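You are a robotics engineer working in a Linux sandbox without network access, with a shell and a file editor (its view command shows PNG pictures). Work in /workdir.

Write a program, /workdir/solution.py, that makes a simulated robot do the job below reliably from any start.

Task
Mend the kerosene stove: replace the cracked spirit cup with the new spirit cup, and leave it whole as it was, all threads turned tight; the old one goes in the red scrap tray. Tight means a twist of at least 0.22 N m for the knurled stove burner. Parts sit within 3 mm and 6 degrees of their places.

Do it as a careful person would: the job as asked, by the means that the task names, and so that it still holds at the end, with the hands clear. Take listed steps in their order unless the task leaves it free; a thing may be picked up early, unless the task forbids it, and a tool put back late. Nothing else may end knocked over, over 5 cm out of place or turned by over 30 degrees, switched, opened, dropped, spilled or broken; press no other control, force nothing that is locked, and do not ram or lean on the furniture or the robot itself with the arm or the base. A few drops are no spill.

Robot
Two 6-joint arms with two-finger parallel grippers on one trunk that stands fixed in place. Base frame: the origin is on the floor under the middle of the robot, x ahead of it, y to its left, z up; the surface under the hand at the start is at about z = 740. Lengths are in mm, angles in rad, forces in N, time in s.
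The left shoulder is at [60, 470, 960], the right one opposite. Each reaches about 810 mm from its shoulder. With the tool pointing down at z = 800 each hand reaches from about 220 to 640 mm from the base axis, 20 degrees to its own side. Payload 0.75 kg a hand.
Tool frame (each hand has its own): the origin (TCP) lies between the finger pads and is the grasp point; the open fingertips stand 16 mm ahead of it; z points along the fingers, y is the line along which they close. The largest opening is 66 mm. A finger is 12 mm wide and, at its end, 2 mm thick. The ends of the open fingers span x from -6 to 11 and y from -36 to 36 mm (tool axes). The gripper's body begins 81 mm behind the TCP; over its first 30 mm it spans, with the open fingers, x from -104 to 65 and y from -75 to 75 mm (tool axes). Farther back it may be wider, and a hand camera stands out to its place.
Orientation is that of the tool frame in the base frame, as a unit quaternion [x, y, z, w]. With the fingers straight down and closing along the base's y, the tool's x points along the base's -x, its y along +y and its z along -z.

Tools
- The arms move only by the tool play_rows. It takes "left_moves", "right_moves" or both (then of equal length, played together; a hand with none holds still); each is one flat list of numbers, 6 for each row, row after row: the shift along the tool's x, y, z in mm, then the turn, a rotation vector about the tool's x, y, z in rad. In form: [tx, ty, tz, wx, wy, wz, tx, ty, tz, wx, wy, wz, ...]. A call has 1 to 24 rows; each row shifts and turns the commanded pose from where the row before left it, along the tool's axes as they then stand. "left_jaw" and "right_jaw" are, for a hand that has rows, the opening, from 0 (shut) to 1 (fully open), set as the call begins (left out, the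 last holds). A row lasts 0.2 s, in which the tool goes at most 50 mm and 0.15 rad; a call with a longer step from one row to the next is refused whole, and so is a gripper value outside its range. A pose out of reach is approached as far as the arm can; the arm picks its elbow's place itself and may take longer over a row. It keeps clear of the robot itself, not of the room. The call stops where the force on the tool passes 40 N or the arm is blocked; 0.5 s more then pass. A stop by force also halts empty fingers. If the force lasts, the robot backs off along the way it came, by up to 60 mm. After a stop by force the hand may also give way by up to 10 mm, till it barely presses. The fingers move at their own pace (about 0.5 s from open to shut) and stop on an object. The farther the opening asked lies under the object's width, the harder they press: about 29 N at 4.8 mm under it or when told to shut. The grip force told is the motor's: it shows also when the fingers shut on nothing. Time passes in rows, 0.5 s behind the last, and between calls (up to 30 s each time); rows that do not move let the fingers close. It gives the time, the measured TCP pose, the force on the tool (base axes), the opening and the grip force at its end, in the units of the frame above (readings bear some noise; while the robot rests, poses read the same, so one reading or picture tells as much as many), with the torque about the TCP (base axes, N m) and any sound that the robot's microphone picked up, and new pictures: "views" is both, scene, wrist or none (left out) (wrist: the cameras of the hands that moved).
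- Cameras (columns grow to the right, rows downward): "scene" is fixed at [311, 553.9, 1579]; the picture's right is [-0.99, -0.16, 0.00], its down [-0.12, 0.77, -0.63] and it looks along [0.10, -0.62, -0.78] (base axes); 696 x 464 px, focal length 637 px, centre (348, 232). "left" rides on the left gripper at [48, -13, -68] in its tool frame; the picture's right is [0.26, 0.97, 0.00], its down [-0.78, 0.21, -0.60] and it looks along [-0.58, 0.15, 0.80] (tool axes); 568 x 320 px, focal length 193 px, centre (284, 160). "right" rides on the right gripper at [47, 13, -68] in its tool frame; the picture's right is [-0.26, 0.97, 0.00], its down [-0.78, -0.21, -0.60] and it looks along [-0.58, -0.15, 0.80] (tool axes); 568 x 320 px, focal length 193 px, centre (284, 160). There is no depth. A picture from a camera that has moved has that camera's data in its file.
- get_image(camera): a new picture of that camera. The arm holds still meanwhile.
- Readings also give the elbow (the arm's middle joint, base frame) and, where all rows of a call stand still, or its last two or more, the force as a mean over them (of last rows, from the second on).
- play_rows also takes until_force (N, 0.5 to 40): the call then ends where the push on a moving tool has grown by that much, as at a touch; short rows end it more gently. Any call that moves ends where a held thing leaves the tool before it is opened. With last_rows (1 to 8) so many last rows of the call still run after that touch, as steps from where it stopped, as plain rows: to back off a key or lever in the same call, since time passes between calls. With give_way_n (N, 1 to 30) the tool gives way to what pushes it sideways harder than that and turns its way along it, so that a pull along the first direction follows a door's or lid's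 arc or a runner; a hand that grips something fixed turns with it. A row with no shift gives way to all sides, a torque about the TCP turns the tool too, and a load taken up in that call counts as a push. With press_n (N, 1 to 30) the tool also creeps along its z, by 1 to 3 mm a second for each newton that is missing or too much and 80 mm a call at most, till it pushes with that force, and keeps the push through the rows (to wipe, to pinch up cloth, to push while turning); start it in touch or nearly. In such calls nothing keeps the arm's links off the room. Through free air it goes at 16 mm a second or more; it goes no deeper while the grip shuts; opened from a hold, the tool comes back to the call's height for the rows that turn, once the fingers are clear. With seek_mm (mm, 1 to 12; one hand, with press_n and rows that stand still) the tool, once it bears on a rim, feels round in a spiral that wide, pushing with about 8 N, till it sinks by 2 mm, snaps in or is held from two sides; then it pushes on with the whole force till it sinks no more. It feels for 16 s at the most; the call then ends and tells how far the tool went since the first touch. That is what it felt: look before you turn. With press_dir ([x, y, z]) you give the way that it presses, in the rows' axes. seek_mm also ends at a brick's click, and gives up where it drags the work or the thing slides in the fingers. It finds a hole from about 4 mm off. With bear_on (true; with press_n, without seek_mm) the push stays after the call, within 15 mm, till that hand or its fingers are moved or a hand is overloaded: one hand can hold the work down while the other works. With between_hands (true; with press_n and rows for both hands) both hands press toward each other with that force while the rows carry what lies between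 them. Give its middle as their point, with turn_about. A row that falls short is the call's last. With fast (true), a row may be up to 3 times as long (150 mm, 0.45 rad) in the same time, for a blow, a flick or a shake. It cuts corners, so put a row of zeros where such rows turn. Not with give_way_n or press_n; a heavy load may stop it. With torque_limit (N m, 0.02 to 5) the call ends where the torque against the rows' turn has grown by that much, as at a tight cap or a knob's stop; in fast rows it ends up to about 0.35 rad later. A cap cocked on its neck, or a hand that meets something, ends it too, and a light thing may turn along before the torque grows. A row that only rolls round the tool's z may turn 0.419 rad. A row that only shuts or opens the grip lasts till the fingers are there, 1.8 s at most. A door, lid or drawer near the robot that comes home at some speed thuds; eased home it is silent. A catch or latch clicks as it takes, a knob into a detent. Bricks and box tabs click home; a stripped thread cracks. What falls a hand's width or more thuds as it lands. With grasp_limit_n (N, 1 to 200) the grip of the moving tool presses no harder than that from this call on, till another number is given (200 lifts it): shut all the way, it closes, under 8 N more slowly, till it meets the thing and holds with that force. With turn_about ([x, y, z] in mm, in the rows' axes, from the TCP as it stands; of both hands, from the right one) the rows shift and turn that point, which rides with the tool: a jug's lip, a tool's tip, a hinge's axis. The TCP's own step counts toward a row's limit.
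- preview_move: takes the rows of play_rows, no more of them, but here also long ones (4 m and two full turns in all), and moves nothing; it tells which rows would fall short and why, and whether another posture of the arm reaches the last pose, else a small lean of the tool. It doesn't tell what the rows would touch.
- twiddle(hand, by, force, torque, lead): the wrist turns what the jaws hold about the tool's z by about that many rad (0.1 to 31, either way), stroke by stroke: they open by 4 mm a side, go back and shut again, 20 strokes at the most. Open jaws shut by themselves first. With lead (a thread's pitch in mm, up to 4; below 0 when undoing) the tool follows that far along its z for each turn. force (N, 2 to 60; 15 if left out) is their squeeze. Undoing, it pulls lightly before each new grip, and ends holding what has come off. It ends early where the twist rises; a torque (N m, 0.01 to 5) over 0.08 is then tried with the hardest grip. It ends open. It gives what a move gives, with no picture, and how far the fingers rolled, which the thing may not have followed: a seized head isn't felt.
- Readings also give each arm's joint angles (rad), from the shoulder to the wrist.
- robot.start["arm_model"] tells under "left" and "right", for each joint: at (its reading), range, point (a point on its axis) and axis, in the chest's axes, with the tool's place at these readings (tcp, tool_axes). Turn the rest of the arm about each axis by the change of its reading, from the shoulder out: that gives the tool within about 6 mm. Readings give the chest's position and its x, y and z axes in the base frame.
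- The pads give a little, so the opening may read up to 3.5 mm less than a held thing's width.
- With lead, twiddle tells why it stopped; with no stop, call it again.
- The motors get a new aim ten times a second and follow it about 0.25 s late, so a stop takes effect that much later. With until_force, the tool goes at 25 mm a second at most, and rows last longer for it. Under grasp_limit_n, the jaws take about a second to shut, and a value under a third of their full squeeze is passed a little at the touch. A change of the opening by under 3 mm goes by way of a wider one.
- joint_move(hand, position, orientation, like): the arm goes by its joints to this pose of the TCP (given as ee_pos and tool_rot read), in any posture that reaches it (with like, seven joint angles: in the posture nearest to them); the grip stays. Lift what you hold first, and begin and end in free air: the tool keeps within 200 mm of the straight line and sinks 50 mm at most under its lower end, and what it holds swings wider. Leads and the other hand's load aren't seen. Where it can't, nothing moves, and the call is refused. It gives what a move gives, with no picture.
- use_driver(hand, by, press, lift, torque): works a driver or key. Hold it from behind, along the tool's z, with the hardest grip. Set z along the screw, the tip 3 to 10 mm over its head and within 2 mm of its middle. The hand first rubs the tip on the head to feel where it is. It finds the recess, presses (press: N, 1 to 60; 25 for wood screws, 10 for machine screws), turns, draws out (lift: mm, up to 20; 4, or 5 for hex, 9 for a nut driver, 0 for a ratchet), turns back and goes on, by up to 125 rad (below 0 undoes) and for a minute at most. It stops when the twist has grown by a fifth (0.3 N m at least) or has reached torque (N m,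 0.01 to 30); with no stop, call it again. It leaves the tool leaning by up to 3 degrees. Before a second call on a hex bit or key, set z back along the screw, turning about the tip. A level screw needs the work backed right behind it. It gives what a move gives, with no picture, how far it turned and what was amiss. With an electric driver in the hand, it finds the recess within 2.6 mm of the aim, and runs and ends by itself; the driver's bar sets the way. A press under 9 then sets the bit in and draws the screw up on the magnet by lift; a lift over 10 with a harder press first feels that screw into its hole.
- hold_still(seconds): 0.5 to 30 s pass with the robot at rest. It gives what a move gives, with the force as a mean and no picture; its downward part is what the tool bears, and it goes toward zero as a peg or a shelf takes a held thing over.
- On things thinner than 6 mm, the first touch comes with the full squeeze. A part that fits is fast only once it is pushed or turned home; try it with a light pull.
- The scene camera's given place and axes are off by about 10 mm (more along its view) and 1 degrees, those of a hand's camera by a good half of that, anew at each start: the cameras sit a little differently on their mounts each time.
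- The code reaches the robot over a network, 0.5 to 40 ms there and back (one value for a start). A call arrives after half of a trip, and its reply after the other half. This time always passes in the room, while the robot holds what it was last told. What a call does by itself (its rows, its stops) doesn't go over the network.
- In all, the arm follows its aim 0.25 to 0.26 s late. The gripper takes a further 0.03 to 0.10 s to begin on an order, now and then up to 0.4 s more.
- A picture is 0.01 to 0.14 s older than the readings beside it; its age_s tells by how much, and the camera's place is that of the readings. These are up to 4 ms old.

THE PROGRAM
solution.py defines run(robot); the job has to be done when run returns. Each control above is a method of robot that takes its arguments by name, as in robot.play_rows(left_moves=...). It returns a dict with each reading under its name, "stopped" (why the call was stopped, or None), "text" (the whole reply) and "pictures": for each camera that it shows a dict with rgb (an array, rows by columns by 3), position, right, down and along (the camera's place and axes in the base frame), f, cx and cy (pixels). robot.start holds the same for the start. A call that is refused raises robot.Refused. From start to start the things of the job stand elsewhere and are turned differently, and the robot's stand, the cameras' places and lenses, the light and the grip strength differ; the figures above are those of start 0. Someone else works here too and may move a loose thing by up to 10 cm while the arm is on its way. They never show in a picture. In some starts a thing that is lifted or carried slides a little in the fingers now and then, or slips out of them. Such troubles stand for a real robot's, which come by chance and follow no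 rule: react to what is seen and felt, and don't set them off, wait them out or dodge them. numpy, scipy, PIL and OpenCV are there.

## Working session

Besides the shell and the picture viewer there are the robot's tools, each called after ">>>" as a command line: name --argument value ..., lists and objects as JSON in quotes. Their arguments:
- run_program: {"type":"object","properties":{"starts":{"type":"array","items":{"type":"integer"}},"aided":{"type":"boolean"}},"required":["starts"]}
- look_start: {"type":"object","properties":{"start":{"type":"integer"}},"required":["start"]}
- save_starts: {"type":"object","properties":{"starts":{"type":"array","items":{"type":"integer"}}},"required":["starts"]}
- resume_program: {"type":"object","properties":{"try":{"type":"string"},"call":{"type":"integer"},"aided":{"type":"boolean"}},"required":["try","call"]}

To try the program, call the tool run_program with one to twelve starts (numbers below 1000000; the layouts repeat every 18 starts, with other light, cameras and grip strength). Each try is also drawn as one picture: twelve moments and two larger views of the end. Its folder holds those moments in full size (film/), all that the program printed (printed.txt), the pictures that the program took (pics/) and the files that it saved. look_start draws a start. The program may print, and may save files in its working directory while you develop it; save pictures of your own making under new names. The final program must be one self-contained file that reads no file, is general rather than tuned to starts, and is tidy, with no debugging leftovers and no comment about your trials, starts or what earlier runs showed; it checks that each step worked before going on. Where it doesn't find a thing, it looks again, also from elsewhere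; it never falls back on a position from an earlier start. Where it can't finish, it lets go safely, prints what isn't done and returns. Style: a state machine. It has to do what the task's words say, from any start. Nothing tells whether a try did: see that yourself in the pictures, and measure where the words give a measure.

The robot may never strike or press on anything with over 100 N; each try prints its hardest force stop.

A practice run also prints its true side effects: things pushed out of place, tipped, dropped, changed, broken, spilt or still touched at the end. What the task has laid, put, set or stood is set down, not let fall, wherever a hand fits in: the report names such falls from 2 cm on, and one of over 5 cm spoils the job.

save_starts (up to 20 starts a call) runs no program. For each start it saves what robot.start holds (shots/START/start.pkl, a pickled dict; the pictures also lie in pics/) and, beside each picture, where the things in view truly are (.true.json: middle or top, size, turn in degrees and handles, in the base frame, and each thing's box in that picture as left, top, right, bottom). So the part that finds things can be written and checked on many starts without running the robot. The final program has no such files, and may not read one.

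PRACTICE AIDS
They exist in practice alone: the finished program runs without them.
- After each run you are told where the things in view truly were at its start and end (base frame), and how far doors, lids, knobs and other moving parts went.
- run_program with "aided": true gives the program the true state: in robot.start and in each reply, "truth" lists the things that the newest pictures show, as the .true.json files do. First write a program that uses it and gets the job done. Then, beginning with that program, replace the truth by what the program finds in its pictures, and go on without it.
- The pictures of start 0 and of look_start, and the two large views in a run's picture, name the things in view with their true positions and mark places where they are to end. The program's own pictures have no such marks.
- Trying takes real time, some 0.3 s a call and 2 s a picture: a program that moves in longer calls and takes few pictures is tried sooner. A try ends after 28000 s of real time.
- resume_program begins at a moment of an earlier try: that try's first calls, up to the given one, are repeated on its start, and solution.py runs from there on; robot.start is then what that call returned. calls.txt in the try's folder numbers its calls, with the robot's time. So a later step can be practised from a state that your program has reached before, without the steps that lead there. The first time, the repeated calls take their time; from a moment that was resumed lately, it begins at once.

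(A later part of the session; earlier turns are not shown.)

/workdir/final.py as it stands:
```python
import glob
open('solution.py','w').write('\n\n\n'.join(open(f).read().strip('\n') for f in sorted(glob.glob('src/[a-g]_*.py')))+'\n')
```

```bash
cd /workdir && python3 final.py && cmp solution.py solution_031.py && echo same && cp -r src src_031 && cat src/c_vision.py src/b_models.py
```

```text
same
# ---------------------------------------------------------------- pictures

class Picture:
    """One picture of a hand camera. Bodies are (shape, pose in the camera's frame) pairs."""

    def __init__(self, data):
        self.rgb = cv2.GaussianBlur(np.asarray(data["rgb"], np.float32), (0, 0), 0.7)
        self.rgb *= 190 / max(np.percentile(self.rgb[..., 0], 80), 20)
        logs = np.log(self.rgb + 8)
        self.colour = np.dstack([logs[..., :2] - logs[..., 1:], self.rgb[..., 1]])
        self.focal, self.centre = data["f"], np.array([data["cx"], data["cy"]]) - 0.5
        self.clear = np.zeros(self.rgb.shape[:2], np.uint8)
        self.clear[4:-4, 4:-4] = 1
        self.camera = np.eye(4)
        self._slopes = {}

    def project(self, points):
        return self.centre + self.focal * points[..., :2] / np.maximum(points[..., 2:], 1.0)

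    def viewed(self, bodies):
        return [(shape, inverse(self.camera) @ frame) for shape, frame in bodies]

    def cell(self, pixels):
        rows, columns = self.clear.shape
        return (np.clip(pixels[..., 1] + 0.5, 0, rows - 1).astype(int),
                np.clip(pixels[..., 0] + 0.5, 0, columns - 1).astype(int))

    def blank(self, points, margin):
        """Leaves the convex hull of these points out of all later searches."""
        hull = cv2.convexHull(self.project(points).round().astype(np.int32))
        cv2.fillConvexPoly(self.clear, hull, 0)
        cv2.polylines(self.clear, [hull], True, 0, 2 * margin)

    def without(self, bodies):
        """The same picture, with the turned bodies among these left out."""
        rest = copy.copy(self)
        rest.clear = self.clear.copy()
        for shape, frame in self.viewed(bodies):
            for at, r0, z0, r1, z1 in shape.cones:
                points = carry(frame, Shape().circle(r0, z0, 16, at).circle(r1, z1, 16, at).points)
                if points[:, 2].min() > 20:
                    rest.blank(points, 2)
        return rest

    def outline(self, bodies, screens=(), cropped=True):
        """The bodies' visible edges: body number, own coordinates, pixel and normal of each point."""
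        found = []
        for number, (shape, frame) in enumerate(bodies):
            own, tangents = shape.edges(inverse(frame)[:3, 3])
            found.append((np.full(len(own), number), own, carry(frame, own), carry(frame, own + 0.1 * tangents)))
        owner, own, points, ahead = (np.concatenate(column) for column in zip(*found))
        pixels = self.project(points)
        along = self.project(ahead) - pixels
        length = np.linalg.norm(along, axis=1) + 1e-9
        keep = (points[:, 2] > 20) & (length * points[:, 2] > 0.02 * self.focal)
        if cropped:
            keep &= self.clear[self.cell(pixels)] > 0
        for shape, frame in [*bodies, *screens]:
            back = inverse(frame)
            keep[keep] = ~shape.hides(back[:3, 3], carry(back, points[keep]))
        return owner[keep], own[keep], pixels[keep], (along[:, ::-1] * [1, -1] / length[:, None])[keep]

    def strength(self, pixels, normals, blur, tint=None):
        """From 0 to 1, how clearly an edge runs through each pixel; with tint, one along which that colour rises."""
        if blur not in self._slopes:
            smooth = cv2.GaussianBlur(self.rgb, (0, 0), blur) * (np.hypot(blur, 1.2) / 8)
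            self._slopes[blur] = cv2.Sobel(smooth, -1, 1, 0), cv2.Sobel(smooth, -1, 0, 1)
        cell = self.cell(pixels)
        right, down = (slope[cell] for slope in self._slopes[blur])
        across = right * normals[..., :1] + down * normals[..., 1:]
        along = right * normals[..., 1:] - down * normals[..., :1]
        if tint is None:
            across, along = np.linalg.norm(across, axis=-1), np.linalg.norm(along, axis=-1)
        else:
            across, along = across @ tint, np.abs(along @ tint)
        excess = np.maximum(across - 2 * along, 0)
        return excess / (excess + 5) * self.clear[cell]

    def shows(self, pixels, paint):
        cell = self.cell(pixels)
        return np.all((self.colour[cell] > paint[0]) & (self.colour[cell] < paint[1]), axis=-1) * self.clear[cell]

    def painted(self, pixels, paint):
        """The share of the points just inside an outline that show the paint."""
        inside = 0.85 * pixels + 0.15 * pixels.mean(-2, keepdims=True)
        clear = self.clear[self.cell(inside)]
        return self.shows(inside, paint).sum(-1) / np.maximum(clear.sum(-1), 0.3 * clear.shape[-1])

    def scores(self, shape, frame, shifts, blur, tint=None, paint=None, screens=(), least=0.6):
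        """How clearly the body's edges show at each shift of the frame; both are given in the camera's parent frame."""
        view, scores = inverse(self.camera), np.zeros(len(shifts))
        _, own, _, normals = self.outline([(shape, view @ frame)], self.viewed(screens), cropped=False)
        if len(own) < 8:
            return scores
        points, moves = carry(view @ frame, own).astype(np.float32), (shifts @ view[:3, :3].T).astype(np.float32)
        weights = np.ones(len(shifts))
        if paint is not None:
            sample = self.project(points[::1 + len(own) // 24] + moves[:, None])
            weights = np.minimum(2.5 * self.painted(sample, paint), 1)
        likely = weights > 0.4
        pixels = self.project(points + moves[likely, None])
        shown = np.maximum(self.clear[self.cell(pixels)].sum(1), least * len(own))
        scores[likely] = weights[likely] * self.strength(pixels, normals, blur, tint).sum(1) / shown
        return scores

    def rank(self, shape, frames, shifts, blur, tint=None, others=(), **options):
        """(score, pose) for each frame at its best shift in this and the other pictures, best first."""
        ranked = []
        for frame in frames:
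            scores = sum(picture.scores(shape, frame, shifts, blur, tint, **options) for picture in (self, *others))
            if scores.any():
                ranked.append((scores.max(), pose(shifts[scores.argmax()]) @ frame))
        return sorted(ranked, key=lambda entry: -entry[0])

    def search(self, shape, frames, shifts, blur, tint=None, **options):
        return next(iter(self.rank(shape, frames, shifts, blur, tint, **options)), (0.0, frames[0]))

    def match(self, pixels, normals, reach):
        """How far along each normal the nearest clear edge lies, and whether there is one."""
        offsets = span(reach + 1, 0.5)
        lines = pixels[:, None] + offsets[:, None] * normals[:, None]
        beside = (normals[:, ::-1] * [-1, 1])[:, None]
        left, middle, right = (cv2.remap(self.rgb, (lines + k * beside).astype(np.float32), None, cv2.INTER_CUBIC,
                                         borderMode=cv2.BORDER_REPLICATE) for k in (-1, 0, 1))
        profile = (left + middle + right) / 3
        across = np.linalg.norm(profile[:, 2:] - profile[:, :-2], axis=2)
        along = np.linalg.norm(right - left, axis=2)[:, 2:-2] / 2
        before, peak, after, offsets = across[:, :-2], across[:, 1:-1], across[:, 2:], offsets[2:-2]
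        is_edge = (peak >= before) & (peak > after) & (peak > 4) & (along < 0.45 * peak)
        merit = is_edge * np.minimum(peak, 40) * np.exp(-(offsets / (0.8 * reach)) ** 2)
        best = np.arange(len(pixels)), merit.argmax(1)
        shift = 0.25 * (before - after)[best] / ((before - 2 * peak + after)[best] - 1e-6)
        return offsets[best[1]] + np.clip(shift, -0.5, 0.5), merit[best] > 0

    def evidence(self, scene, values, reach, screens):
        """For each visible edge point of scene(values, self): its body, offset, weight and derivatives."""
        owner, own, pixels, normals = self.outline(scene(values, self), self.viewed(screens))
        jacobian = np.zeros((len(own), len(values)))
        if not len(own):
            return owner, np.zeros(0), np.zeros(0), jacobian
        offsets, found = self.match(pixels, normals, reach)
        for i, step in enumerate(np.eye(len(values)) * 1e-4):
            frames = np.array([frame for _, frame in scene(values + step, self)])[owner]
            moved = self.project(np.einsum("nij,nj->ni", frames[:, :3, :3], own) + frames[:, :3, 3])
            jacobian[:, i] = ((moved - pixels) * normals).sum(1) / 1e-4
        return owner, offsets, found * solitude(pixels, normals) / (1 + (3 * offsets / reach) ** 2) / 0.7 ** 2, jacobian

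    def wrong_end(self, cap, frame):
        """Whether the cap's end that faces the camera belies the pose; only its open end is dark inside the rim."""
        facing = frame[:3, 2] @ frame[:3, 3] / size(frame[:3, 3])
        rings = [Shape().circle(share * cap.radius, cap.height * (facing < 0), 24).points for share in (0.5, 0.9)]
        inside, rim = np.median(self.rgb[self.cell(self.project(carry(frame, rings)))][..., 1], axis=1)
        return abs(facing) > 0.6 and (inside < HOLLOW_SHADE[cap.shape] * rim) != (facing > 0)

    def find(self, thing, frames, shifts, spread, screens=(), expected=None, tries=6, others=()):
        """The best of the poses that start from the search's leading hits and from the expected pose.

        Other pictures of the same thing share in finding and judging them.
        """
        hits = self.rank(thing.shape, frames, shifts, 2, others=others, paint=thing.paint, least=0.5)[:tries]
        found = [refine([self, *others], thing, frame, spread, screens) for _, frame in hits]
        if expected is not None:
            quality, frame = refine([self, *others], thing, expected, spread, screens)
            found.append((quality + 0.03, frame))
        return max(found, key=lambda entry: entry[0], default=(0.0, None))

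    def scan(self, thing, board, spread, screens):
        """Finds the thing anywhere on or by the board; only tiles that show enough of its paint are searched."""
        shifts, frames = lattice(span(35, 2.5), span(35, 2.5)), []
        for tile in carry(board, lattice(np.arange(-210, 141, 70), span(420, 70))):
            pixels = self.project(carry(inverse(self.camera), tile + UP * thing.height / 2 + shifts))
            if self.shows(pixels, thing.paint).sum() * 2.5 ** 2 > 0.25 * min(thing.radius, 40) ** 2:
                frames += [thing.resting(floor_under(tile, board), *attitude) for attitude in thing.attitudes()]
        return self.find(thing, frames, shifts, spread, screens, tries=20 if thing.fallen else 10)


def fit_edges(pictures, scene, start, mean, information, reaches, screens=()):
    """Moves the values of scene(values, picture) till its edges lie on the pictures', under a Gaussian prior.

    Gives the values, their information matrix, and per body the numbers of matched and of visible points.
    """
    values = np.array(start, float)
    for reach in reaches:
        evidence = [picture.evidence(scene, values, reach, screens) for picture in pictures]
        owner, offsets, weights, jacobian = (np.concatenate(column) for column in zip(*evidence))
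        posterior = information + jacobian.T @ (jacobian * weights[:, None])
        change = np.linalg.solve(posterior, jacobian.T @ (weights * offsets) + information @ (mean - values))
        values += change
    matched = (weights > 0) & (np.abs(offsets - jacobian @ change) < 1.0)
    bodies = range(len(scene(values, pictures[0])))
    return values, posterior, np.array([(matched[owner == i].sum(), (owner == i).sum()) for i in bodies])


def refine(pictures, thing, frame, spread, screens):
    """From 0 to 1, how well the pictures bear out the thing near that pose (spread: mm and degrees), and where."""
    def scene(step, picture):
        return picture.viewed([(thing.shape, nudged(frame, step))])

    prior = np.diag((np.array(spread) * [1, 1, 1, DEG, DEG, DEG]) ** -2)
    step, _, counts = fit_edges(pictures, scene, np.zeros(6), np.zeros(6), prior, (4, 4, 3, 3, 2, 2), screens)
    (matched, visible), whole, painted = counts[0], 0, False
    for picture in pictures:
        pixels = picture.outline(scene(step, picture), picture.viewed(screens), cropped=False)[2]
        painted |= len(pixels) >= 8 and picture.painted(pixels, thing.paint) >= 0.2
        whole += len(picture.outline(scene(step, picture), cropped=False)[2])
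    if visible < 8 or not painted:
        return 0.0, frame
    quality = matched / max(visible, thing.least_view * whole)
    if thing.fallen and thing.shape in HOLLOW_SHADE:
        quality *= 0.8 ** sum(picture.wrong_end(thing, scene(step, picture)[0][1]) for picture in pictures)
    return quality, nudged(frame, step)


def solitude(pixels, normals):
    """A weight for each edge point: low where a second edge runs so close by that the two blur into one."""
    apart = pixels[None] - pixels[:, None]
    across = np.abs(apart[..., 0] * normals[:, :1] + apart[..., 1] * normals[:, 1:])
    along = np.abs(apart[..., 0] * normals[:, 1:] - apart[..., 1] * normals[:, :1])
    crowded = (across > 0.6) & (across < 2.2) & (along < 4) & (np.abs(normals @ normals.T) > 0.97)
    return np.where(crowded.any(1), 0.25, 1.0)


BOARD_HALF = np.array([150.0, 380.0])
CORNERS = np.array([[-1, -1, 1], [1, -1, 1], [1, 1, 1], [-1, 1, 1]], float)
BOARD = Shape().loop(CORNERS * [*BOARD_HALF, 0], 14)

# Points that a hand has to miss, in the board's frame: the peg on it and the leaflet that stands behind it.
BOARD_PEG = np.array([[-90.0, 200.0, 12.0]])
LEAFLET = lattice([BOARD_HALF[0] + 55], span(380, 20), [30, 90, 150, 210])


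def floor_under(point, board):
    on_board = np.all(np.abs(carry(inverse(board), point)[:2]) < BOARD_HALF)
    return np.array([*point[:2], BOARD_Z if on_board else TABLE_Z])


def tank_shape():
    shape = Shape().turned([(63.2, 3), (63.2, 47), (50, 56), (30, 63), (7, 66), (7, 84)], rims=[1], spacing=6)
    shape.turned([(5, 86), (5, 100.7), (3.8, 101.8), (0, 101.8)], rims=[2], flanks=[0])
    for yaw in np.arange(3) * 120 * DEG:
        shape.turned([(2.8, 48), (2.8, 154)], flanks=[0], spacing=9, at=72 * turn(UP * yaw)[:, 0])
        shape.box((69.4, -2.9, 154), (75.1, 2.9, 168.5), yaw, (2, 2, 3))
        shape.box((60.2, -2.9, 154), (69.4, 2.9, 158.3), yaw, (3, 2, 0))
    return shape


def grate_shape():
    shape = Shape().turned([(60.1, 0.5), (68.4, 0.5), (68.4, 4), (60.1, 4), (60.1, 0.5)], rims=range(4), spacing=5.6)
    shape.turned([(0, 4), (12.1, 4), (12.1, 17.3), (0, 17.3)], rims=[2], spacing=4)
    for fin in range(6):
        shape.box((12, -2.05, 4), (65.2, 2.05, 17.3), (30 + 60 * fin) * DEG, (8, 1, 2))
    return shape


def tray_shape():
    shape = Shape().box((-54, -44, 0), (54, 44, 4))
    for side, (half, length) in enumerate([(60, 40), (50, 50)] * 2):
        axes = turn(UP * side * 90 * DEG)
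        for out, low, high, rim in ((half - 5, 0, 24, 0.5), (half, 24, 27, 27)):
            shape.box((out - 3, -length - 8, low), (out, length + 8, high), side * 90 * DEG)
            shape.line(axes @ (out, -length, rim), axes @ (out, length, rim), 18)
    return shape


def stove_cloud():
    """Points on the bare stove that a hand has to miss; the pump may stand beside any of the legs."""
    cloud = Shape().turned([(64, 10), (64, 47), (50, 68), (30, 65), (10, 84), (3, 102)], rims=range(6), spacing=14)
    for leg in range(3):
        way, pump = turn(UP * leg * 120 * DEG)[:, 0], turn(UP * (leg * 120 + 20) * DEG)[:, 0]
        cloud.line(75 * way + 40 * UP, 75 * way + 172 * UP, 14).line(58 * way + 158 * UP, 70 * way + 169 * UP, 3)
        cloud.line(60 * pump + 55 * UP, 95 * pump + 75 * UP, 4)
    return cloud.points


PAD, TIP = np.array([3.0, 0.0, 11.0]), np.array([3.0, 0.0, 16.0])


def hand_boxes(side, width):
    """Lowest and highest corners of boxes that cover fingers, camera and gripper body (tool frame)."""
    steps = [16, 10, 4, -2, -10, -20, -36]
    finger = [[(-1.4 - 0.33 * (16 - low), 0, low), (9 + 0.27 * (16 - low), 1.7 + 0.44 * (16 - low), high)]
              for high, low in zip(steps, steps[1:])]
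    finger = np.array([*finger, [(-17, 0, -81), (29, 25, -36)]]) + [0, width / 2, 0]
    camera = [(30, -42, -81), (70, 16, -55)] if side == "left" else [(30, -16, -81), (70, 42, -55)]
    return np.sort([*finger, *finger * [1, -1, 1], camera, [(-104, -75, -260), (70, 75, -81)]], axis=1)


def finger_points(width, side):
    """Tip corners of one finger, and the ways in which its edges run back from them (tool frame)."""
    points = np.array([[8.4, 0, 16], [-1.4, -0.1, 16], [8.4, 1.7, 16]]) + [0, width / 2, 0]
    return np.vstack([points, [[0.2, 0.44, -1], [-0.357, 0.1, -1]]]) * [1, side, 1]


def finger_shape(width):
    shape = Shape()
    for side in (-1, 1):
        near, far, outer, outer_way, far_way = finger_points(width, side)
        for start, end, count in ((outer + 28 * outer_way, outer + 2 * outer_way, 14),
                                  (0.85 * near + 0.15 * far, 0.15 * near + 0.85 * far, 10),
                                  (far + 2 * far_way, far + 40 * far_way, 18)):
            shape.line(*(start, end)[::side], count)
    return shape


def finger_hulls(width):
    """Convex pieces that cover the fingers (tool frame)."""
    blade = [(8.4, 0, 16), (-1.4, 0, 16), (8.4, 1.7, 16),
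             (18.5, 0, -34), (18.5, 24, -34), (-14, 0, -50), (-14, 24, -50)]
    root = [(x, y, z) for x, z in ((17, -28), (24, -37), (28, -45), (29, -55), (25, -70), (-17, -70), (-9, -28))
            for y in (0, 25)]
    return [(np.array(piece) + [0, width / 2, 0]) * [1, side, 1] for piece in (blade, root) for side in (-1, 1)]


TANK, GRATE, TRAY, STOVE_CLOUD = tank_shape(), grate_shape(), tray_shape(), stove_cloud()
CUP = Shape().turned([(5.6, 0), (24.7, 0), (25, 14), (23.8, 14), (23.4, 2.1), (5.6, 2.1), (5.6, 0)],
                     [0, 1, 2, 3, 5], [1])
BURNER = Shape().turned([(0, 0), (9.5, 0), (9.5, 18.2), (18.7, 18.2), (18.7, 33.2), (15.1, 33.2), (15.1, 38.2),
                         (14.1, 39.8), (8.4, 39.8), (8.4, 45.2), (7.2, 47.2), (0, 47.2)], [1, *range(3, 11)], [1, 3])
COLLAR = Shape().turned([(15.6, 0), (23.3, 0), (29.2, 7.2), (29.2, 23.2), (27.9, 23.2), (27.9, 7.9), (22.7, 1.7),
                         (15.6, 1.7), (15.6, 0)], range(8), [2], spacing=3)
INNER_CAP = Shape().turned([(0, 0), (11.4, 0), (11.4, 20), (10.1, 22.5), (0, 22.5)], [1, 2, 3], [1], spacing=1.8)
OUTER_CAP = Shape().turned([(0, 0), (16.3, 0), (18.1, 0), (18.1, 29.2), (15.6, 32), (0, 32)], [1, 2, 3, 4], [2])
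RING = Shape().circle(68.4, 3, 60).circle(-60.1, 3, 60)

# Inside its rim, a cap's open end shows less than this share of the rim's brightness.
HOLLOW_SHADE = {INNER_CAP: 0.65, OUTER_CAP: 0.92}

# A tint is the way in which the colour changes across an edge. A paint bounds log(R/G), log(G/B) and G.
DARK, WOOD = np.full(3, -0.58), np.array([0.8, 0, -0.8])
BRASS, COPPER = [(0.05, 0.47, 25), (0.55, 3, 400)], [(0.38, 0.22, 15), (1.0, 0.95, 400)]
RED, GREEN = [(0.38, -0.3, 5), (3, 0.4, 400)], [(-1, -0.15, 0), (0.06, 0.35, 150)]
STEEL, BLACK = [(-0.15, -0.2, 15), (0.24, 0.2, 400)], [(-0.3, -0.3, 0), (0.35, 0.45, 105)]
```

```bash
cd /workdir && cat src/f_bench.py src/z_dev.py
```

```text
# ---------------------------------------------------------------- the bench

WORK_YAW = -30 * DEG
TRAY_FLOOR = 4.0
DRAG_DEPTH = 12.0
ASKEW = 8 * DEG


def tilts(most):
    """The angles, in degrees, by which a hand may be tilted from the vertical."""
    return [tilt for tilt in (0, -6, 6, -12, 12, -20, 20, -28, 28, -42, 42, -48, 48) if abs(tilt) <= most]


class Thing:
    """Something loose: how it looks, at which leans (degrees) it can rest, and where it was seen last."""

    def __init__(self, name, shape, paint, symmetry=0, rests=(0, 90, 180)):
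        self.name, self.shape, self.paint, self.rests = name, shape, paint, np.array(rests)
        self.yaws = span(symmetry / 2, 5) * DEG
        self.radius, self.height = np.linalg.norm(shape.points[:, :2], axis=1).max(), shape.points[:, 2].max()
        self.least_view = 0.25 if shape is GRATE else 0.45
        self.frame, self.fallen = None, False

    @property
    def middle(self):
        return carry(self.frame, UP * self.height / 2)

    def distance(self, one, other):
        """How far the thing's middle at one pose is from that at the other."""
        return size(carry(one - other, UP * self.height / 2))

    def centred(self, middle, yaw, lean):
        return level(*middle, yaw) @ pitched(lean) @ pose(-UP * self.height / 2)

    def resting(self, place, yaw, lean):
        """The pose at which the thing touches the floor, with its middle over that place on it."""
        frame = self.centred(place, yaw, lean)
        return raised(frame, place[2] - min(frame[2, 3], carry(frame, self.shape.points)[:, 2].min()))

    def attitudes(self):
        """The yaws and leans in which it is to be looked for."""
        return [(yaw, lean * DEG) for lean in (self.rests if self.fallen else [0])
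                for yaw in (span(180, 20)[1:] * DEG if lean % 180 else self.yaws[::2])]


class Part(Thing):
    """A part of the stove.

    seat: height of its underside over the board when fitted; entry, clear: how far above that its close fit begins
    and it comes free; tips, beside: how high on it and how far from its axis the fingertips go; across, opening:
    the jaws' width on it and round it; spot: where on the board it is put aside.
    """

    def __init__(self, name, shape, paint, seat, entry, clear, tips, across, opening, spot, beside=0.0, **looks):
        super().__init__(name, shape, paint, **looks)
        self.seat, self.entry, self.clear, self.tips = seat, entry, clear, tips
        self.across, self.opening, self.spot, self.beside = across, opening, spot, beside
        self.seated = True

    def grasp(self, frame, yaw, tilt):
        """The tool's pose on the part at that pose."""
        aside = carry(pointing_down(0, 0, 0, yaw), (self.beside, 0, 0)) @ frame[:3, :3] * [1, 1, 0]
        return pointing_down(*carry(frame, aside + UP * (self.tips + 5)), yaw) @ pitched(tilt) @ pose(-PAD)

    def grip(self, yaw=WORK_YAW, tilt=0.0):
        """The tool's pose in the part's frame."""
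        return self.grasp(np.eye(4), yaw, tilt)

    def backed_off(self, tool, distance):
        """The tool's pose, drawn back along the fingers till their tips are that far behind the part."""
        frame = np.eye(4) if self.frame is None else self.frame
        overlap = TIP[2] - carry(inverse(tool) @ frame, self.shape.points)[:, 2].min()
        return tool @ pose((0, 0, -distance - np.clip(overlap, 0, 35)))

    def fills(self, width):
        return width > 0.4 * self.across and abs(width - self.across) < 4.5


class Bench:
    """What stands where, and where a hand has room.

    stack: the parts now on the stove, from the bottom up; lifted: the part in a hand; thread: whether the burner is
    tight, loose or free; shaken: something has fallen off the stove, so the stack is to be looked at anew.
    """

    def __init__(self):
        self.survey = Survey()
        cup = dict(seat=84, entry=17.8, clear=18, tips=3, across=49, opening=57, spot=(-110, 0))
        self.old_cup, self.new_cup = Part("cracked cup", CUP, GREEN, **cup), Part("new cup", CUP, BRASS, **cup)
        upper = [Part("burner", BURNER, BRASS, seat=86, entry=15.8, clear=16, tips=20, across=37, opening=47,
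                      spot=(-90, 135), beside=3, rests=(0, 63, 90, 129, 180)),
                 Part("wind collar", COLLAR, STEEL, seat=119.2, entry=6.6, clear=14, tips=9.5, across=56.5,
                      opening=FULLY_OPEN, spot=(-110, 300)),
                 Part("inner cap", INNER_CAP, COPPER, seat=125.9, entry=7.3, clear=8, tips=8, across=22, opening=33,
                      spot=(-15, 165)),
                 Part("outer cap", OUTER_CAP, STEEL, seat=121.2, entry=4.6, clear=27, tips=21.5, across=34.7,
                      opening=42.5, spot=(55, 165)),
                 Part("grate", GRATE, BLACK, seat=GRATE_SEAT, entry=10.3, clear=11, tips=5, across=3.5, opening=16,
                      spot=(30, 300), beside=24, symmetry=60, rests=[0])]
        self.burner, self.grate = upper[0], upper[-1]
        self.stack, self.mended = [self.old_cup, *upper], [self.new_cup, *upper]
        self.tray = Thing("scrap tray", TRAY, RED, symmetry=180, rests=[0])
        self.things = [self.tray, self.old_cup, *self.mended]
        self.lifted, self.thread, self.shaken = None, "tight", False

    @property
    def stove(self):
        return self.survey.place("stove")

    @property
    def board(self):
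        return self.survey.place("board")

    def seat(self, part):
        return raised(self.stove, part.seat)

    def placed(self, but=None):
        """Shapes and poses of the things that stand somewhere known."""
        return [(thing.shape, level(*self.seat(thing)[:3, 3], yaw_of(thing.frame))
                 if thing in self.stack and thing.seated else thing.frame)
                for thing in self.things if thing not in (but, self.lifted) and thing.frame is not None]

    def obstacles(self, but=None):
        return np.vstack([carry(self.stove, STOVE_CLOUD), carry(self.board, BOARD_PEG),
                          *(carry(frame, shape.points[::3]) for shape, frame in self.placed(but))])

    def room(self, arm, tool):
        return clearance(tool, hand_boxes(arm.side, FULLY_OPEN), self.obstacles())

    def misfit(self, part):
        """How far the part was seen off its seat: sideways and upward in mm, and its lean in degrees."""
        offset = inverse(self.seat(part)) @ part.frame
        return np.array([size(offset[:2, 3]), offset[2, 3], lean_of(offset) / DEG])

    def askew_poses(self, part):
        """The part's seat, and the ways in which it may lean there."""
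        seat = self.seat(part)
        middle, leans = carry(seat, UP * part.height / 2), np.arange(8, 20 if part is self.grate else 100, 15) * DEG
        return [seat] + [part.centred(middle, yaw, lean) @ level(0, 0, 0, yaw_of(seat) - yaw)
                         for lean in leans for yaw in span(180, 15 / np.sin(lean))[1:] * DEG]

    def note_on_stove(self, part, frame):
        part.frame = frame
        part.seated = bool(np.all(self.misfit(part) < (2.6, 11 if part is self.burner else 2.6, 3.5)))

    def in_tray(self, thing):
        if thing.frame is None or self.tray.frame is None or thing in (self.tray, *self.stack):
            return False
        return bool(np.all(np.abs(carry(inverse(self.tray.frame), thing.middle)) < (45, 35, 26)))

    def undone(self):
        """What is still lacking, in words."""
        lacks = [f"the {part.name} is not fitted" for part in self.mended if part not in self.stack or not part.seated]
        lacks += ["the burner is not tight"] * (self.thread != "tight")
        return lacks + ["the cracked cup is not in the tray"] * (not self.in_tray(self.old_cup))

    def floor(self, thing):
        """The point under the thing on the board, the table or the tray's floor."""
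        return floor_under(thing.middle, self.board) + UP * TRAY_FLOOR * self.in_tray(thing)

    def at_rest(self, thing):
        """The thing's pose, set square on the floor."""
        lean = min(thing.rests * DEG, key=lambda rest: abs(rest - lean_of(thing.frame)))
        return thing.resting(self.floor(thing), heading(thing.frame) if lean else yaw_of(thing.frame), lean)

    def skew(self, part, angle):
        """How many degrees from the right way up that angle leaves the part; scrap may as well be upside down."""
        return min(angle, 180 - angle) if part is self.old_cup else angle

    def best_pose(self, arm, part, choices, opening, suits=lambda tool: True):
        """Of (cost, tool pose) pairs, the cheapest pose that suits, is within reach and leaves room, or None."""
        obstacles, boxes = np.vstack([self.obstacles(part), carry(self.board, LEAFLET)]), hand_boxes(arm.side, opening)
        least, best = np.inf, None
        for cost, tool in sorted(choices, key=lambda choice: choice[0]):
            if cost >= least:
                break
            if arm.slack(tool) > 4 and headroom(tool, boxes[-2:]) > 3:
                room = min(clearance(tool, boxes, obstacles), headroom(tool, boxes[-2:]) + 10,
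                           np.linalg.norm(arm.forearm(tool)[:, None] - obstacles, axis=2).min() - FOREARM_RADIUS)
                cost += 3 * max(22 - room, 0) + 30 * max(7 - room, 0)
                if room > (0.5 if part.fallen else 3) and cost < least and arm.reaches(tool, 0.2) and suits(tool):
                    least, best = cost, tool
        return best

    def grasp_pose(self, arm, part, frame, most_tilt, most_skew=180):
        """How to grasp the part at that pose, as nearly along its axis as may be, or None."""
        yaws = yaw_of(frame) + WORK_YAW + span(180, 60 if part is self.grate else 10) * DEG
        if np.sin(lean_of(frame)) > ASKEW and part is not self.grate:
            yaws = heading(frame) + np.array([0, np.pi])
        choices = []
        for yaw, tilt in itertools.product(yaws, tilts(most_tilt)):
            tool = part.grasp(frame, yaw, tilt * DEG)
            skew = self.skew(part, slant(inverse(tool) @ frame))
            if skew <= most_skew:
                choices.append((abs(wrapped(yaw - WORK_YAW)) / DEG / 3 + 8 * skew, tool))
        return self.best_pose(arm, part, choices, part.opening)

    def release_pose(self, arm, part, held, places, rest, most_tilt, suits=lambda tool: True):
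        """How to set the held part down, leaning by about rest, at one of these places (best the first), or None."""
        square = level(0, 0, 0, -yaw_of(inverse(held))) @ inverse(held)
        rest = max((rest, -rest), key=lambda lean: lean_of(pitched(lean * DEG) @ square))
        ahead, choices = WORK_YAW if arm.side == "left" else -WORK_YAW, []
        for tilt in tilts(most_tilt):
            tool = part.resting(ORIGIN, ahead, (rest + tilt) * DEG) @ square
            choices += [(15 * number + abs(yaw) / 6 + 10 * abs(tilt), level(*place, yaw * DEG) @ tool)
                        for number, place in enumerate(places) for yaw in span(180, 15)]
        return self.best_pose(arm, part, choices, part.opening, suits)

    def free_spot(self, arm, part, held, taker):
        """A pose on the bare board at which the arm can set the part down and the taker can pick it up, or None.

        A part that is held too skew to be stood up is laid so that the next grasp is a better one.
        """
        spots = carry(self.board, lattice(*(np.arange(-half, half, 12) for half in BOARD_HALF - part.radius - 10)))
        room = np.linalg.norm(spots[:, None, :2] - self.obstacles(part)[:, :2], axis=2).min(1) - part.radius
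        costs = np.linalg.norm(spots - carry(self.board, (*part.spot, 0)), axis=1) + 6 * np.maximum(40 - room, 0)
        spots = spots[room > 18][np.argsort(costs[room > 18])]

        def suits(tool):
            limits = (48, skew - 35) if skew else (tilt, 28)
            return self.grasp_pose(taker, part, tool @ held, *limits) is not None

        for rest, tilt in itertools.product(part.rests[np.abs(part.rests - slant(held)) < 56], (0, 12, 20)):
            skew = self.skew(part, rest)
            grips = [(spot, level(*spot) @ part.grip()) for spot in spots]
            near = [spot for spot, grip in grips if min(arm.slack(grip), taker.slack(grip) + 2.5 * tilt) > 12]
            for spot in near[:20] + near[20::15]:
                tool = self.release_pose(arm, part, held, [spot], rest, 6, suits)
                if tool is not None:
                    return tool @ held
        return None

    def tray_pose(self, arm, held, most_tilt=28):
        """How to set the cracked cup down in the tray, or None."""
        toward = np.sign(carry(inverse(self.tray.frame), arm.shoulder)) * [16, 8, 0]
        places = carry(self.tray.frame, np.outer([0, 0.5, 1], toward) + UP * TRAY_FLOOR)
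        return self.release_pose(arm, self.old_cup, held, places, 180 * (slant(held) > 90), most_tilt)

    def fitting_pose(self, part, held):
        """The tool's pose at which the held part sits on its seat."""
        yaw = WORK_YAW - yaw_of(inverse(held))
        if part is self.grate:
            yaw -= wrapped(yaw, 60 * DEG)
        return self.seat(part) @ level(0, 0, 0, yaw) @ inverse(held)

    def can_fit(self, arm, part, held):
        """Whether the part is held so that camera and gripper body stay clear of the stove's legs."""
        tool = self.fitting_pose(part, held)
        room = clearance(tool, hand_boxes(arm.side, part.opening)[-2:], carry(self.stove, STOVE_CLOUD))
        return arm.side == "left" and room > 2 and slant(held) < 10 and arm.slack(tool) > 4

    def scrapper(self, left, right):
        """The arm that reaches the tray with the least tilt."""
        for tilt, arm in itertools.product((12, 20, 28), (left, right)):
            if self.tray_pose(arm, inverse(self.old_cup.grip()), tilt) is not None:
                return arm
        raise Trouble("the tray is out of reach")

    def taker(self, part, left, right):
        """The arm that is to pick the part up and its tool's pose, or None twice if no hand gets at the part."""
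        arms = (right, left) if part is self.old_cup and self.scrapper(left, right) is right else (left, right)
        frame = pose(part.frame[:3, 3], self.at_rest(part)[:3, :3])
        for tilt, arm in itertools.product((20, 28) if lean_of(frame) < ASKEW else [48], arms):
            tool = self.grasp_pose(arm, part, frame, tilt)
            if tool is not None:
                return arm, tool
        return None, None

    def ways_out(self, part):
        """The straight ways on which the part can slide and stay on the board, shortest first."""
        floor, obstacles = self.floor(part), self.obstacles(part)
        obstacles = obstacles[obstacles[:, 2] < BOARD_Z + 50, :2]
        for length, yaw in itertools.product((40, 70, 100, 130), span(180, 15)[1:] * DEG):
            way = length * turn(UP * yaw)[:, 0]
            room = [np.linalg.norm(obstacles - (floor + t * way)[:2], axis=1).min() for t in np.linspace(0, 1, 12)]
            if min(room) >= min(room[0], part.radius + 2) and floor_under(floor + 1.3 * way, self.board)[2] == floor[2]:
                yield way

    def drag(self, part, left, right):
        """The arm whose shut fingertips can draw the part to where it can grasp it, its tool's pose, and the way."""
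        frame = self.at_rest(part)
        top = self.floor(part) * [1, 1, 0] + UP * carry(frame, part.shape.points)[:, 2].max()
        for way, arm in itertools.product(self.ways_out(part), (left, right)):
            def suits(tool):
                return all(self.best_pose(arm, part, [(0, pose(t * way - DRAG_DEPTH * UP) @ tool)], 0) is not None
                           for t in (0, 0.3, 0.6, 1))

            if self.grasp_pose(arm, part, pose(0.7 * way) @ frame, 20) is not None:
                tip = top + way / size(way) * max(part.radius - 14, 0)
                choices = [(abs(tilt), pointing_down(*tip, yaw * DEG) @ pitched(tilt * DEG) @ pose(-TIP))
                           for yaw, tilt in itertools.product(span(180, 15), tilts(42))]
                tool = self.best_pose(arm, part, choices, 0, suits)
                if tool is not None:
                    return arm, tool, way
        raise Trouble(f"no hand gets at the {part.name}")

    def crossing(self, arm, goal, load):
        """The ends of the lowest level way on which the hand and its load clear everything, up to over the goal."""
        boxes = hand_boxes(arm.side, arm.width if len(load) else FULLY_OPEN)
        if len(load):
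            boxes = np.vstack([boxes, [[load.min(0), load.max(0)]]])
        start, change, obstacles = arm.tool, arm.solve(arm.drawn_in(goal)) - arm.angles, self.obstacles()
        shares = np.linspace(0, 1, 2 + int(size(gap(goal, start)[:2]) / 15 + abs(change[5]) / 0.15))
        attitudes = [arm.true_pose(arm.angles + t * change, arm.errors)[:3, :3] for t in shares]
        for z in max(start[2, 3], goal[2, 3]) + np.arange(0, 260, 6):
            ends = [arm.drawn_in(at_height(frame, z)) for frame in (start, goal)]
            way = (pose((1 - t) * ends[0][:3, 3] + t * ends[1][:3, 3], axes) for t, axes in zip(shares, attitudes))
            if all(min(clearance(tool, boxes, obstacles), headroom(tool, boxes)) > 16 for tool in way):
                break
        return ends


def slant(held):
    """By how many degrees a held part's axis is off the fingers."""
    return 180 - lean_of(held) / DEG


def headroom(tool, boxes):
    """How high the lowest corner of the boxes is over the board."""
    return (boxes * tool[2, :3]).min(1).sum(1).min() + tool[2, 3] - BOARD_Z


def clearance(tool, boxes, obstacles):
    points = carry(inverse(tool), obstacles)[:, None]
    return np.linalg.norm(np.maximum(np.maximum(boxes[:, 0] - points, points - boxes[:, 1]), 0), axis=2).min()

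# ---- dev hooks
import pickle, time, os, traceback
np.set_printoptions(precision=2,suppress=True,linewidth=200)
class Tap:
    def __init__(s,robot): s._r=robot; s.start=robot.start; s.Refused=robot.Refused; s.log=[dict(robot.start,call='start')]; s.n=0
    def __getattr__(s,k):
        f=getattr(s._r,k)
        def g(**a):
            d=f(**a); s.n+=1; e=dict(d,call=k,args=a,n=s.n); s.log.append(e)
            if d.get('stopped'): print('   STOP',s.n,d['stopped'])
            x={k:v for k,v in d.items() if k not in s.start and 'mean force' not in k and 'allow a turn' not in k and k!='taken' and 'stop' not in k}
            if x: print('   EXTRA',s.n,x)
            return d
        return g
def truth(d): return {x['name']:x for x in d.get('truth') or []}
FITS=[]
_fit=fit_edges
def fit_edges(pictures,*a,**k):
    r=_fit(pictures,*a,**k); pictures[0].counts=r[2]
    return r
def show(P,name,last=1,box=None,k=2):
    im=cv2.resize(np.clip(255*(P.rgb/255).clip(0)**.75,0,255).astype(np.uint8),None,fx=k,fy=k,interpolation=cv2.INTER_CUBIC)
    for m,c in zip(getattr(P,'marks',[])[::-1][:last],[(0,255,0),(0,255,255),(255,0,255)]*5):
        for p in m: cv2.circle(im,(int((p[0]+.5)*k),int((p[1]+.5)*k)),1,c,-1)
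    if box: im=im[box[1]*k:box[3]*k,box[0]*k:box[2]*k]
    if name: cv2.imwrite(name,im[...,::-1])
    return im
import builtins
def print(*a):
    if os.path.exists('.link'):
        with open('dbg.txt','a') as f: builtins.print(*a,file=f)
    else: builtins.print(*a)
def tr(robot,*keys):
    for d in robot.log[::-1]:
        if d.get('pictures'):
            for n,t in truth(d).items():
                if any(k in n for k in keys): print('      T',n,t['centre'],t['size'],'yaw',t.get('yaw'),'tilt',t.get('tilt'))
            return

K=np.array([1,1,1,57.3,57.3,57.3]); CAMS={}; STATES={}
def snap(J,state):
    simple={k:v for k,v in J.__dict__.items() if k not in('robot','bench','survey','left','right','arm','part') and not callable(v)}
    return pickle.loads(pickle.dumps(dict(v=J.survey.values,c=J.survey.covariance,arms=[(a.command,a.droop) for a in (J.left,J.right)],simple=simple,arm=J.arm.side,part=J.part and J.part.name,
        frames={t.name:t.frame for t in J.bench.things},stack=[p.name for p in J.bench.stack],state=state,thread=J.bench.thread,seated={t.name:getattr(t,'seated',1) for t in J.bench.things},fallen={t.name:t.fallen for t in J.bench.things})))
def unsnap(J,s):
    J.survey.values[:]=s['v']; J.survey.covariance=s['c']; n={t.name:t for t in J.bench.things}
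    for a,(c,d) in zip((J.left,J.right),s['arms']): a.command,a.droop=c,d
    J.__dict__.update(s['simple']); J.arm=getattr(J,s['arm']); J.part=n.get(s['part']); J.bench.stack=[n[k] for k in s['stack']]
    for k,f in s['frames'].items(): n[k].frame=f
    J.bench.thread=s.get('thread','tight')
    for k,f in s.get('seated',{}).items(): n[k].seated=f
    for k,f in s.get('fallen',{}).items(): n[k].fallen=f
    J.bench.lifted=None if J.held is None else J.part
    return s['state'] and getattr(J,s['state'])
def wrap(cls,name,after):
    f=getattr(cls,name)
    def g(s,*a,**k):
        r=f(s,*a,**k); after(s,r,*a,**k); return r
    setattr(cls,name,g)
JOB=[]
def _pic(s,P):
    if JOB: CAMS[s.robot.n]=dict(cam=s.tool@s.mount(),tool=s.tool,w=s.width,snap=snap(JOB[0],None))
    P.n=s.robot.n
def nn(P): return getattr(P,'n',0)
def fr(f): return '-' if f is None else '%s lean %.1f yaw %.1f'%(f[:3,3].round(1),lean_of(f)/DEG,heading(f)/DEG)
wrap(Arm,'snapshot',_pic)
wrap(Picture,'find',lambda P,r,t,fs,*a,**k:print('    find',nn(P),t.name,len(fs),'q %.2f'%r[0],fr(r[1])))
wrap(Survey,'learn',lambda S,r,arm,P,names,**k:print('    learn',nn(P),arm.side,r,getattr(P,'counts',np.zeros(1)).ravel(),S.values[37:40]*[1,1,57.3],'cam',(gap(P.camera,arm.tool@arm.mount())*K).round(1)))
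wrap(Arm,'touch_down',lambda A,r,g,*a,**k:print('    touch',A.robot.n,'%.1f'%r,(gap(g,A.tool)*K).round(1),A.force.round(1)))
wrap(Arm,'settle',lambda A,r,g,*a,**k:print('    settle',A.robot.n,(gap(g,A.tool)*K).round(1)))
wrap(Worker,'close',lambda W,r,*a:print('    close',W.robot.n,W.arm.width,W.arm.reply[W.arm.side+'_finger_force']))
wrap(Worker,'lift',lambda W,r,*a:print('    lift',W.robot.n,W.arm.width,W.arm.force))
wrap(Worker,'tighten',lambda W,r,*a:print('    tighten',W.robot.n,r,W.arm.force,np.array(W.idle_twists)))
DRIVES=[]
_drive=Arm.drive
def drive(s,command,step,rest=1,free=True,**k):
    import sys
    a,c,d=s.angles.copy(),s.command.copy(),s.droop.copy(); _drive(s,command,step,rest,free,**k)
    DRIVES.append(dict(n=s.robot.n,side=s.side,by=sys._getframe(1).f_code.co_name,a0=a,c0=c,d0=d,a1=s.angles.copy(),c1=s.command.copy(),free=free,rest=rest,step=step,F=s.force,T=s.reply[s.side+'_torque']))
Arm.drive=drive
wrap(Arm,'sink',lambda A,r,z:print('    sink',A.robot.n,'%.1f'%(A.tool[2,3]-z),A.force.round(1)))
def dump(robot):
    pickle.dump(DRIVES,open('drives.pkl','wb'))
    pickle.dump(robot.log,open('log.pkl','wb')); pickle.dump(CAMS,open('cams.pkl','wb')); pickle.dump(STATES,open('states.pkl','wb'))
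_step=Job.step
def step(J,state):
    if not JOB:
        JOB.append(J)
        if 'STATE' in globals(): state=unsnap(J,STATE); J.robot.n=CALL; J.robot.log=[J.robot.log[0]]*(CALL+1)
    STATES.setdefault(J.robot.n,snap(J,state.__name__)); print(J.robot.n,'%.0fs'%J.arm.reply['time_s'],state.__name__,J.part and J.part.name)
    t=J.troubles; r=_step(J,state)
    if J.troubles>t and J.part: tr(J.robot,J.part.name.split()[0])
    return r
Job.step=step
_run=run
def run(robot):
    robot=Tap(robot)
    try: _run(robot)
    except Exception: print(traceback.format_exc())
    finally: dump(robot)
```

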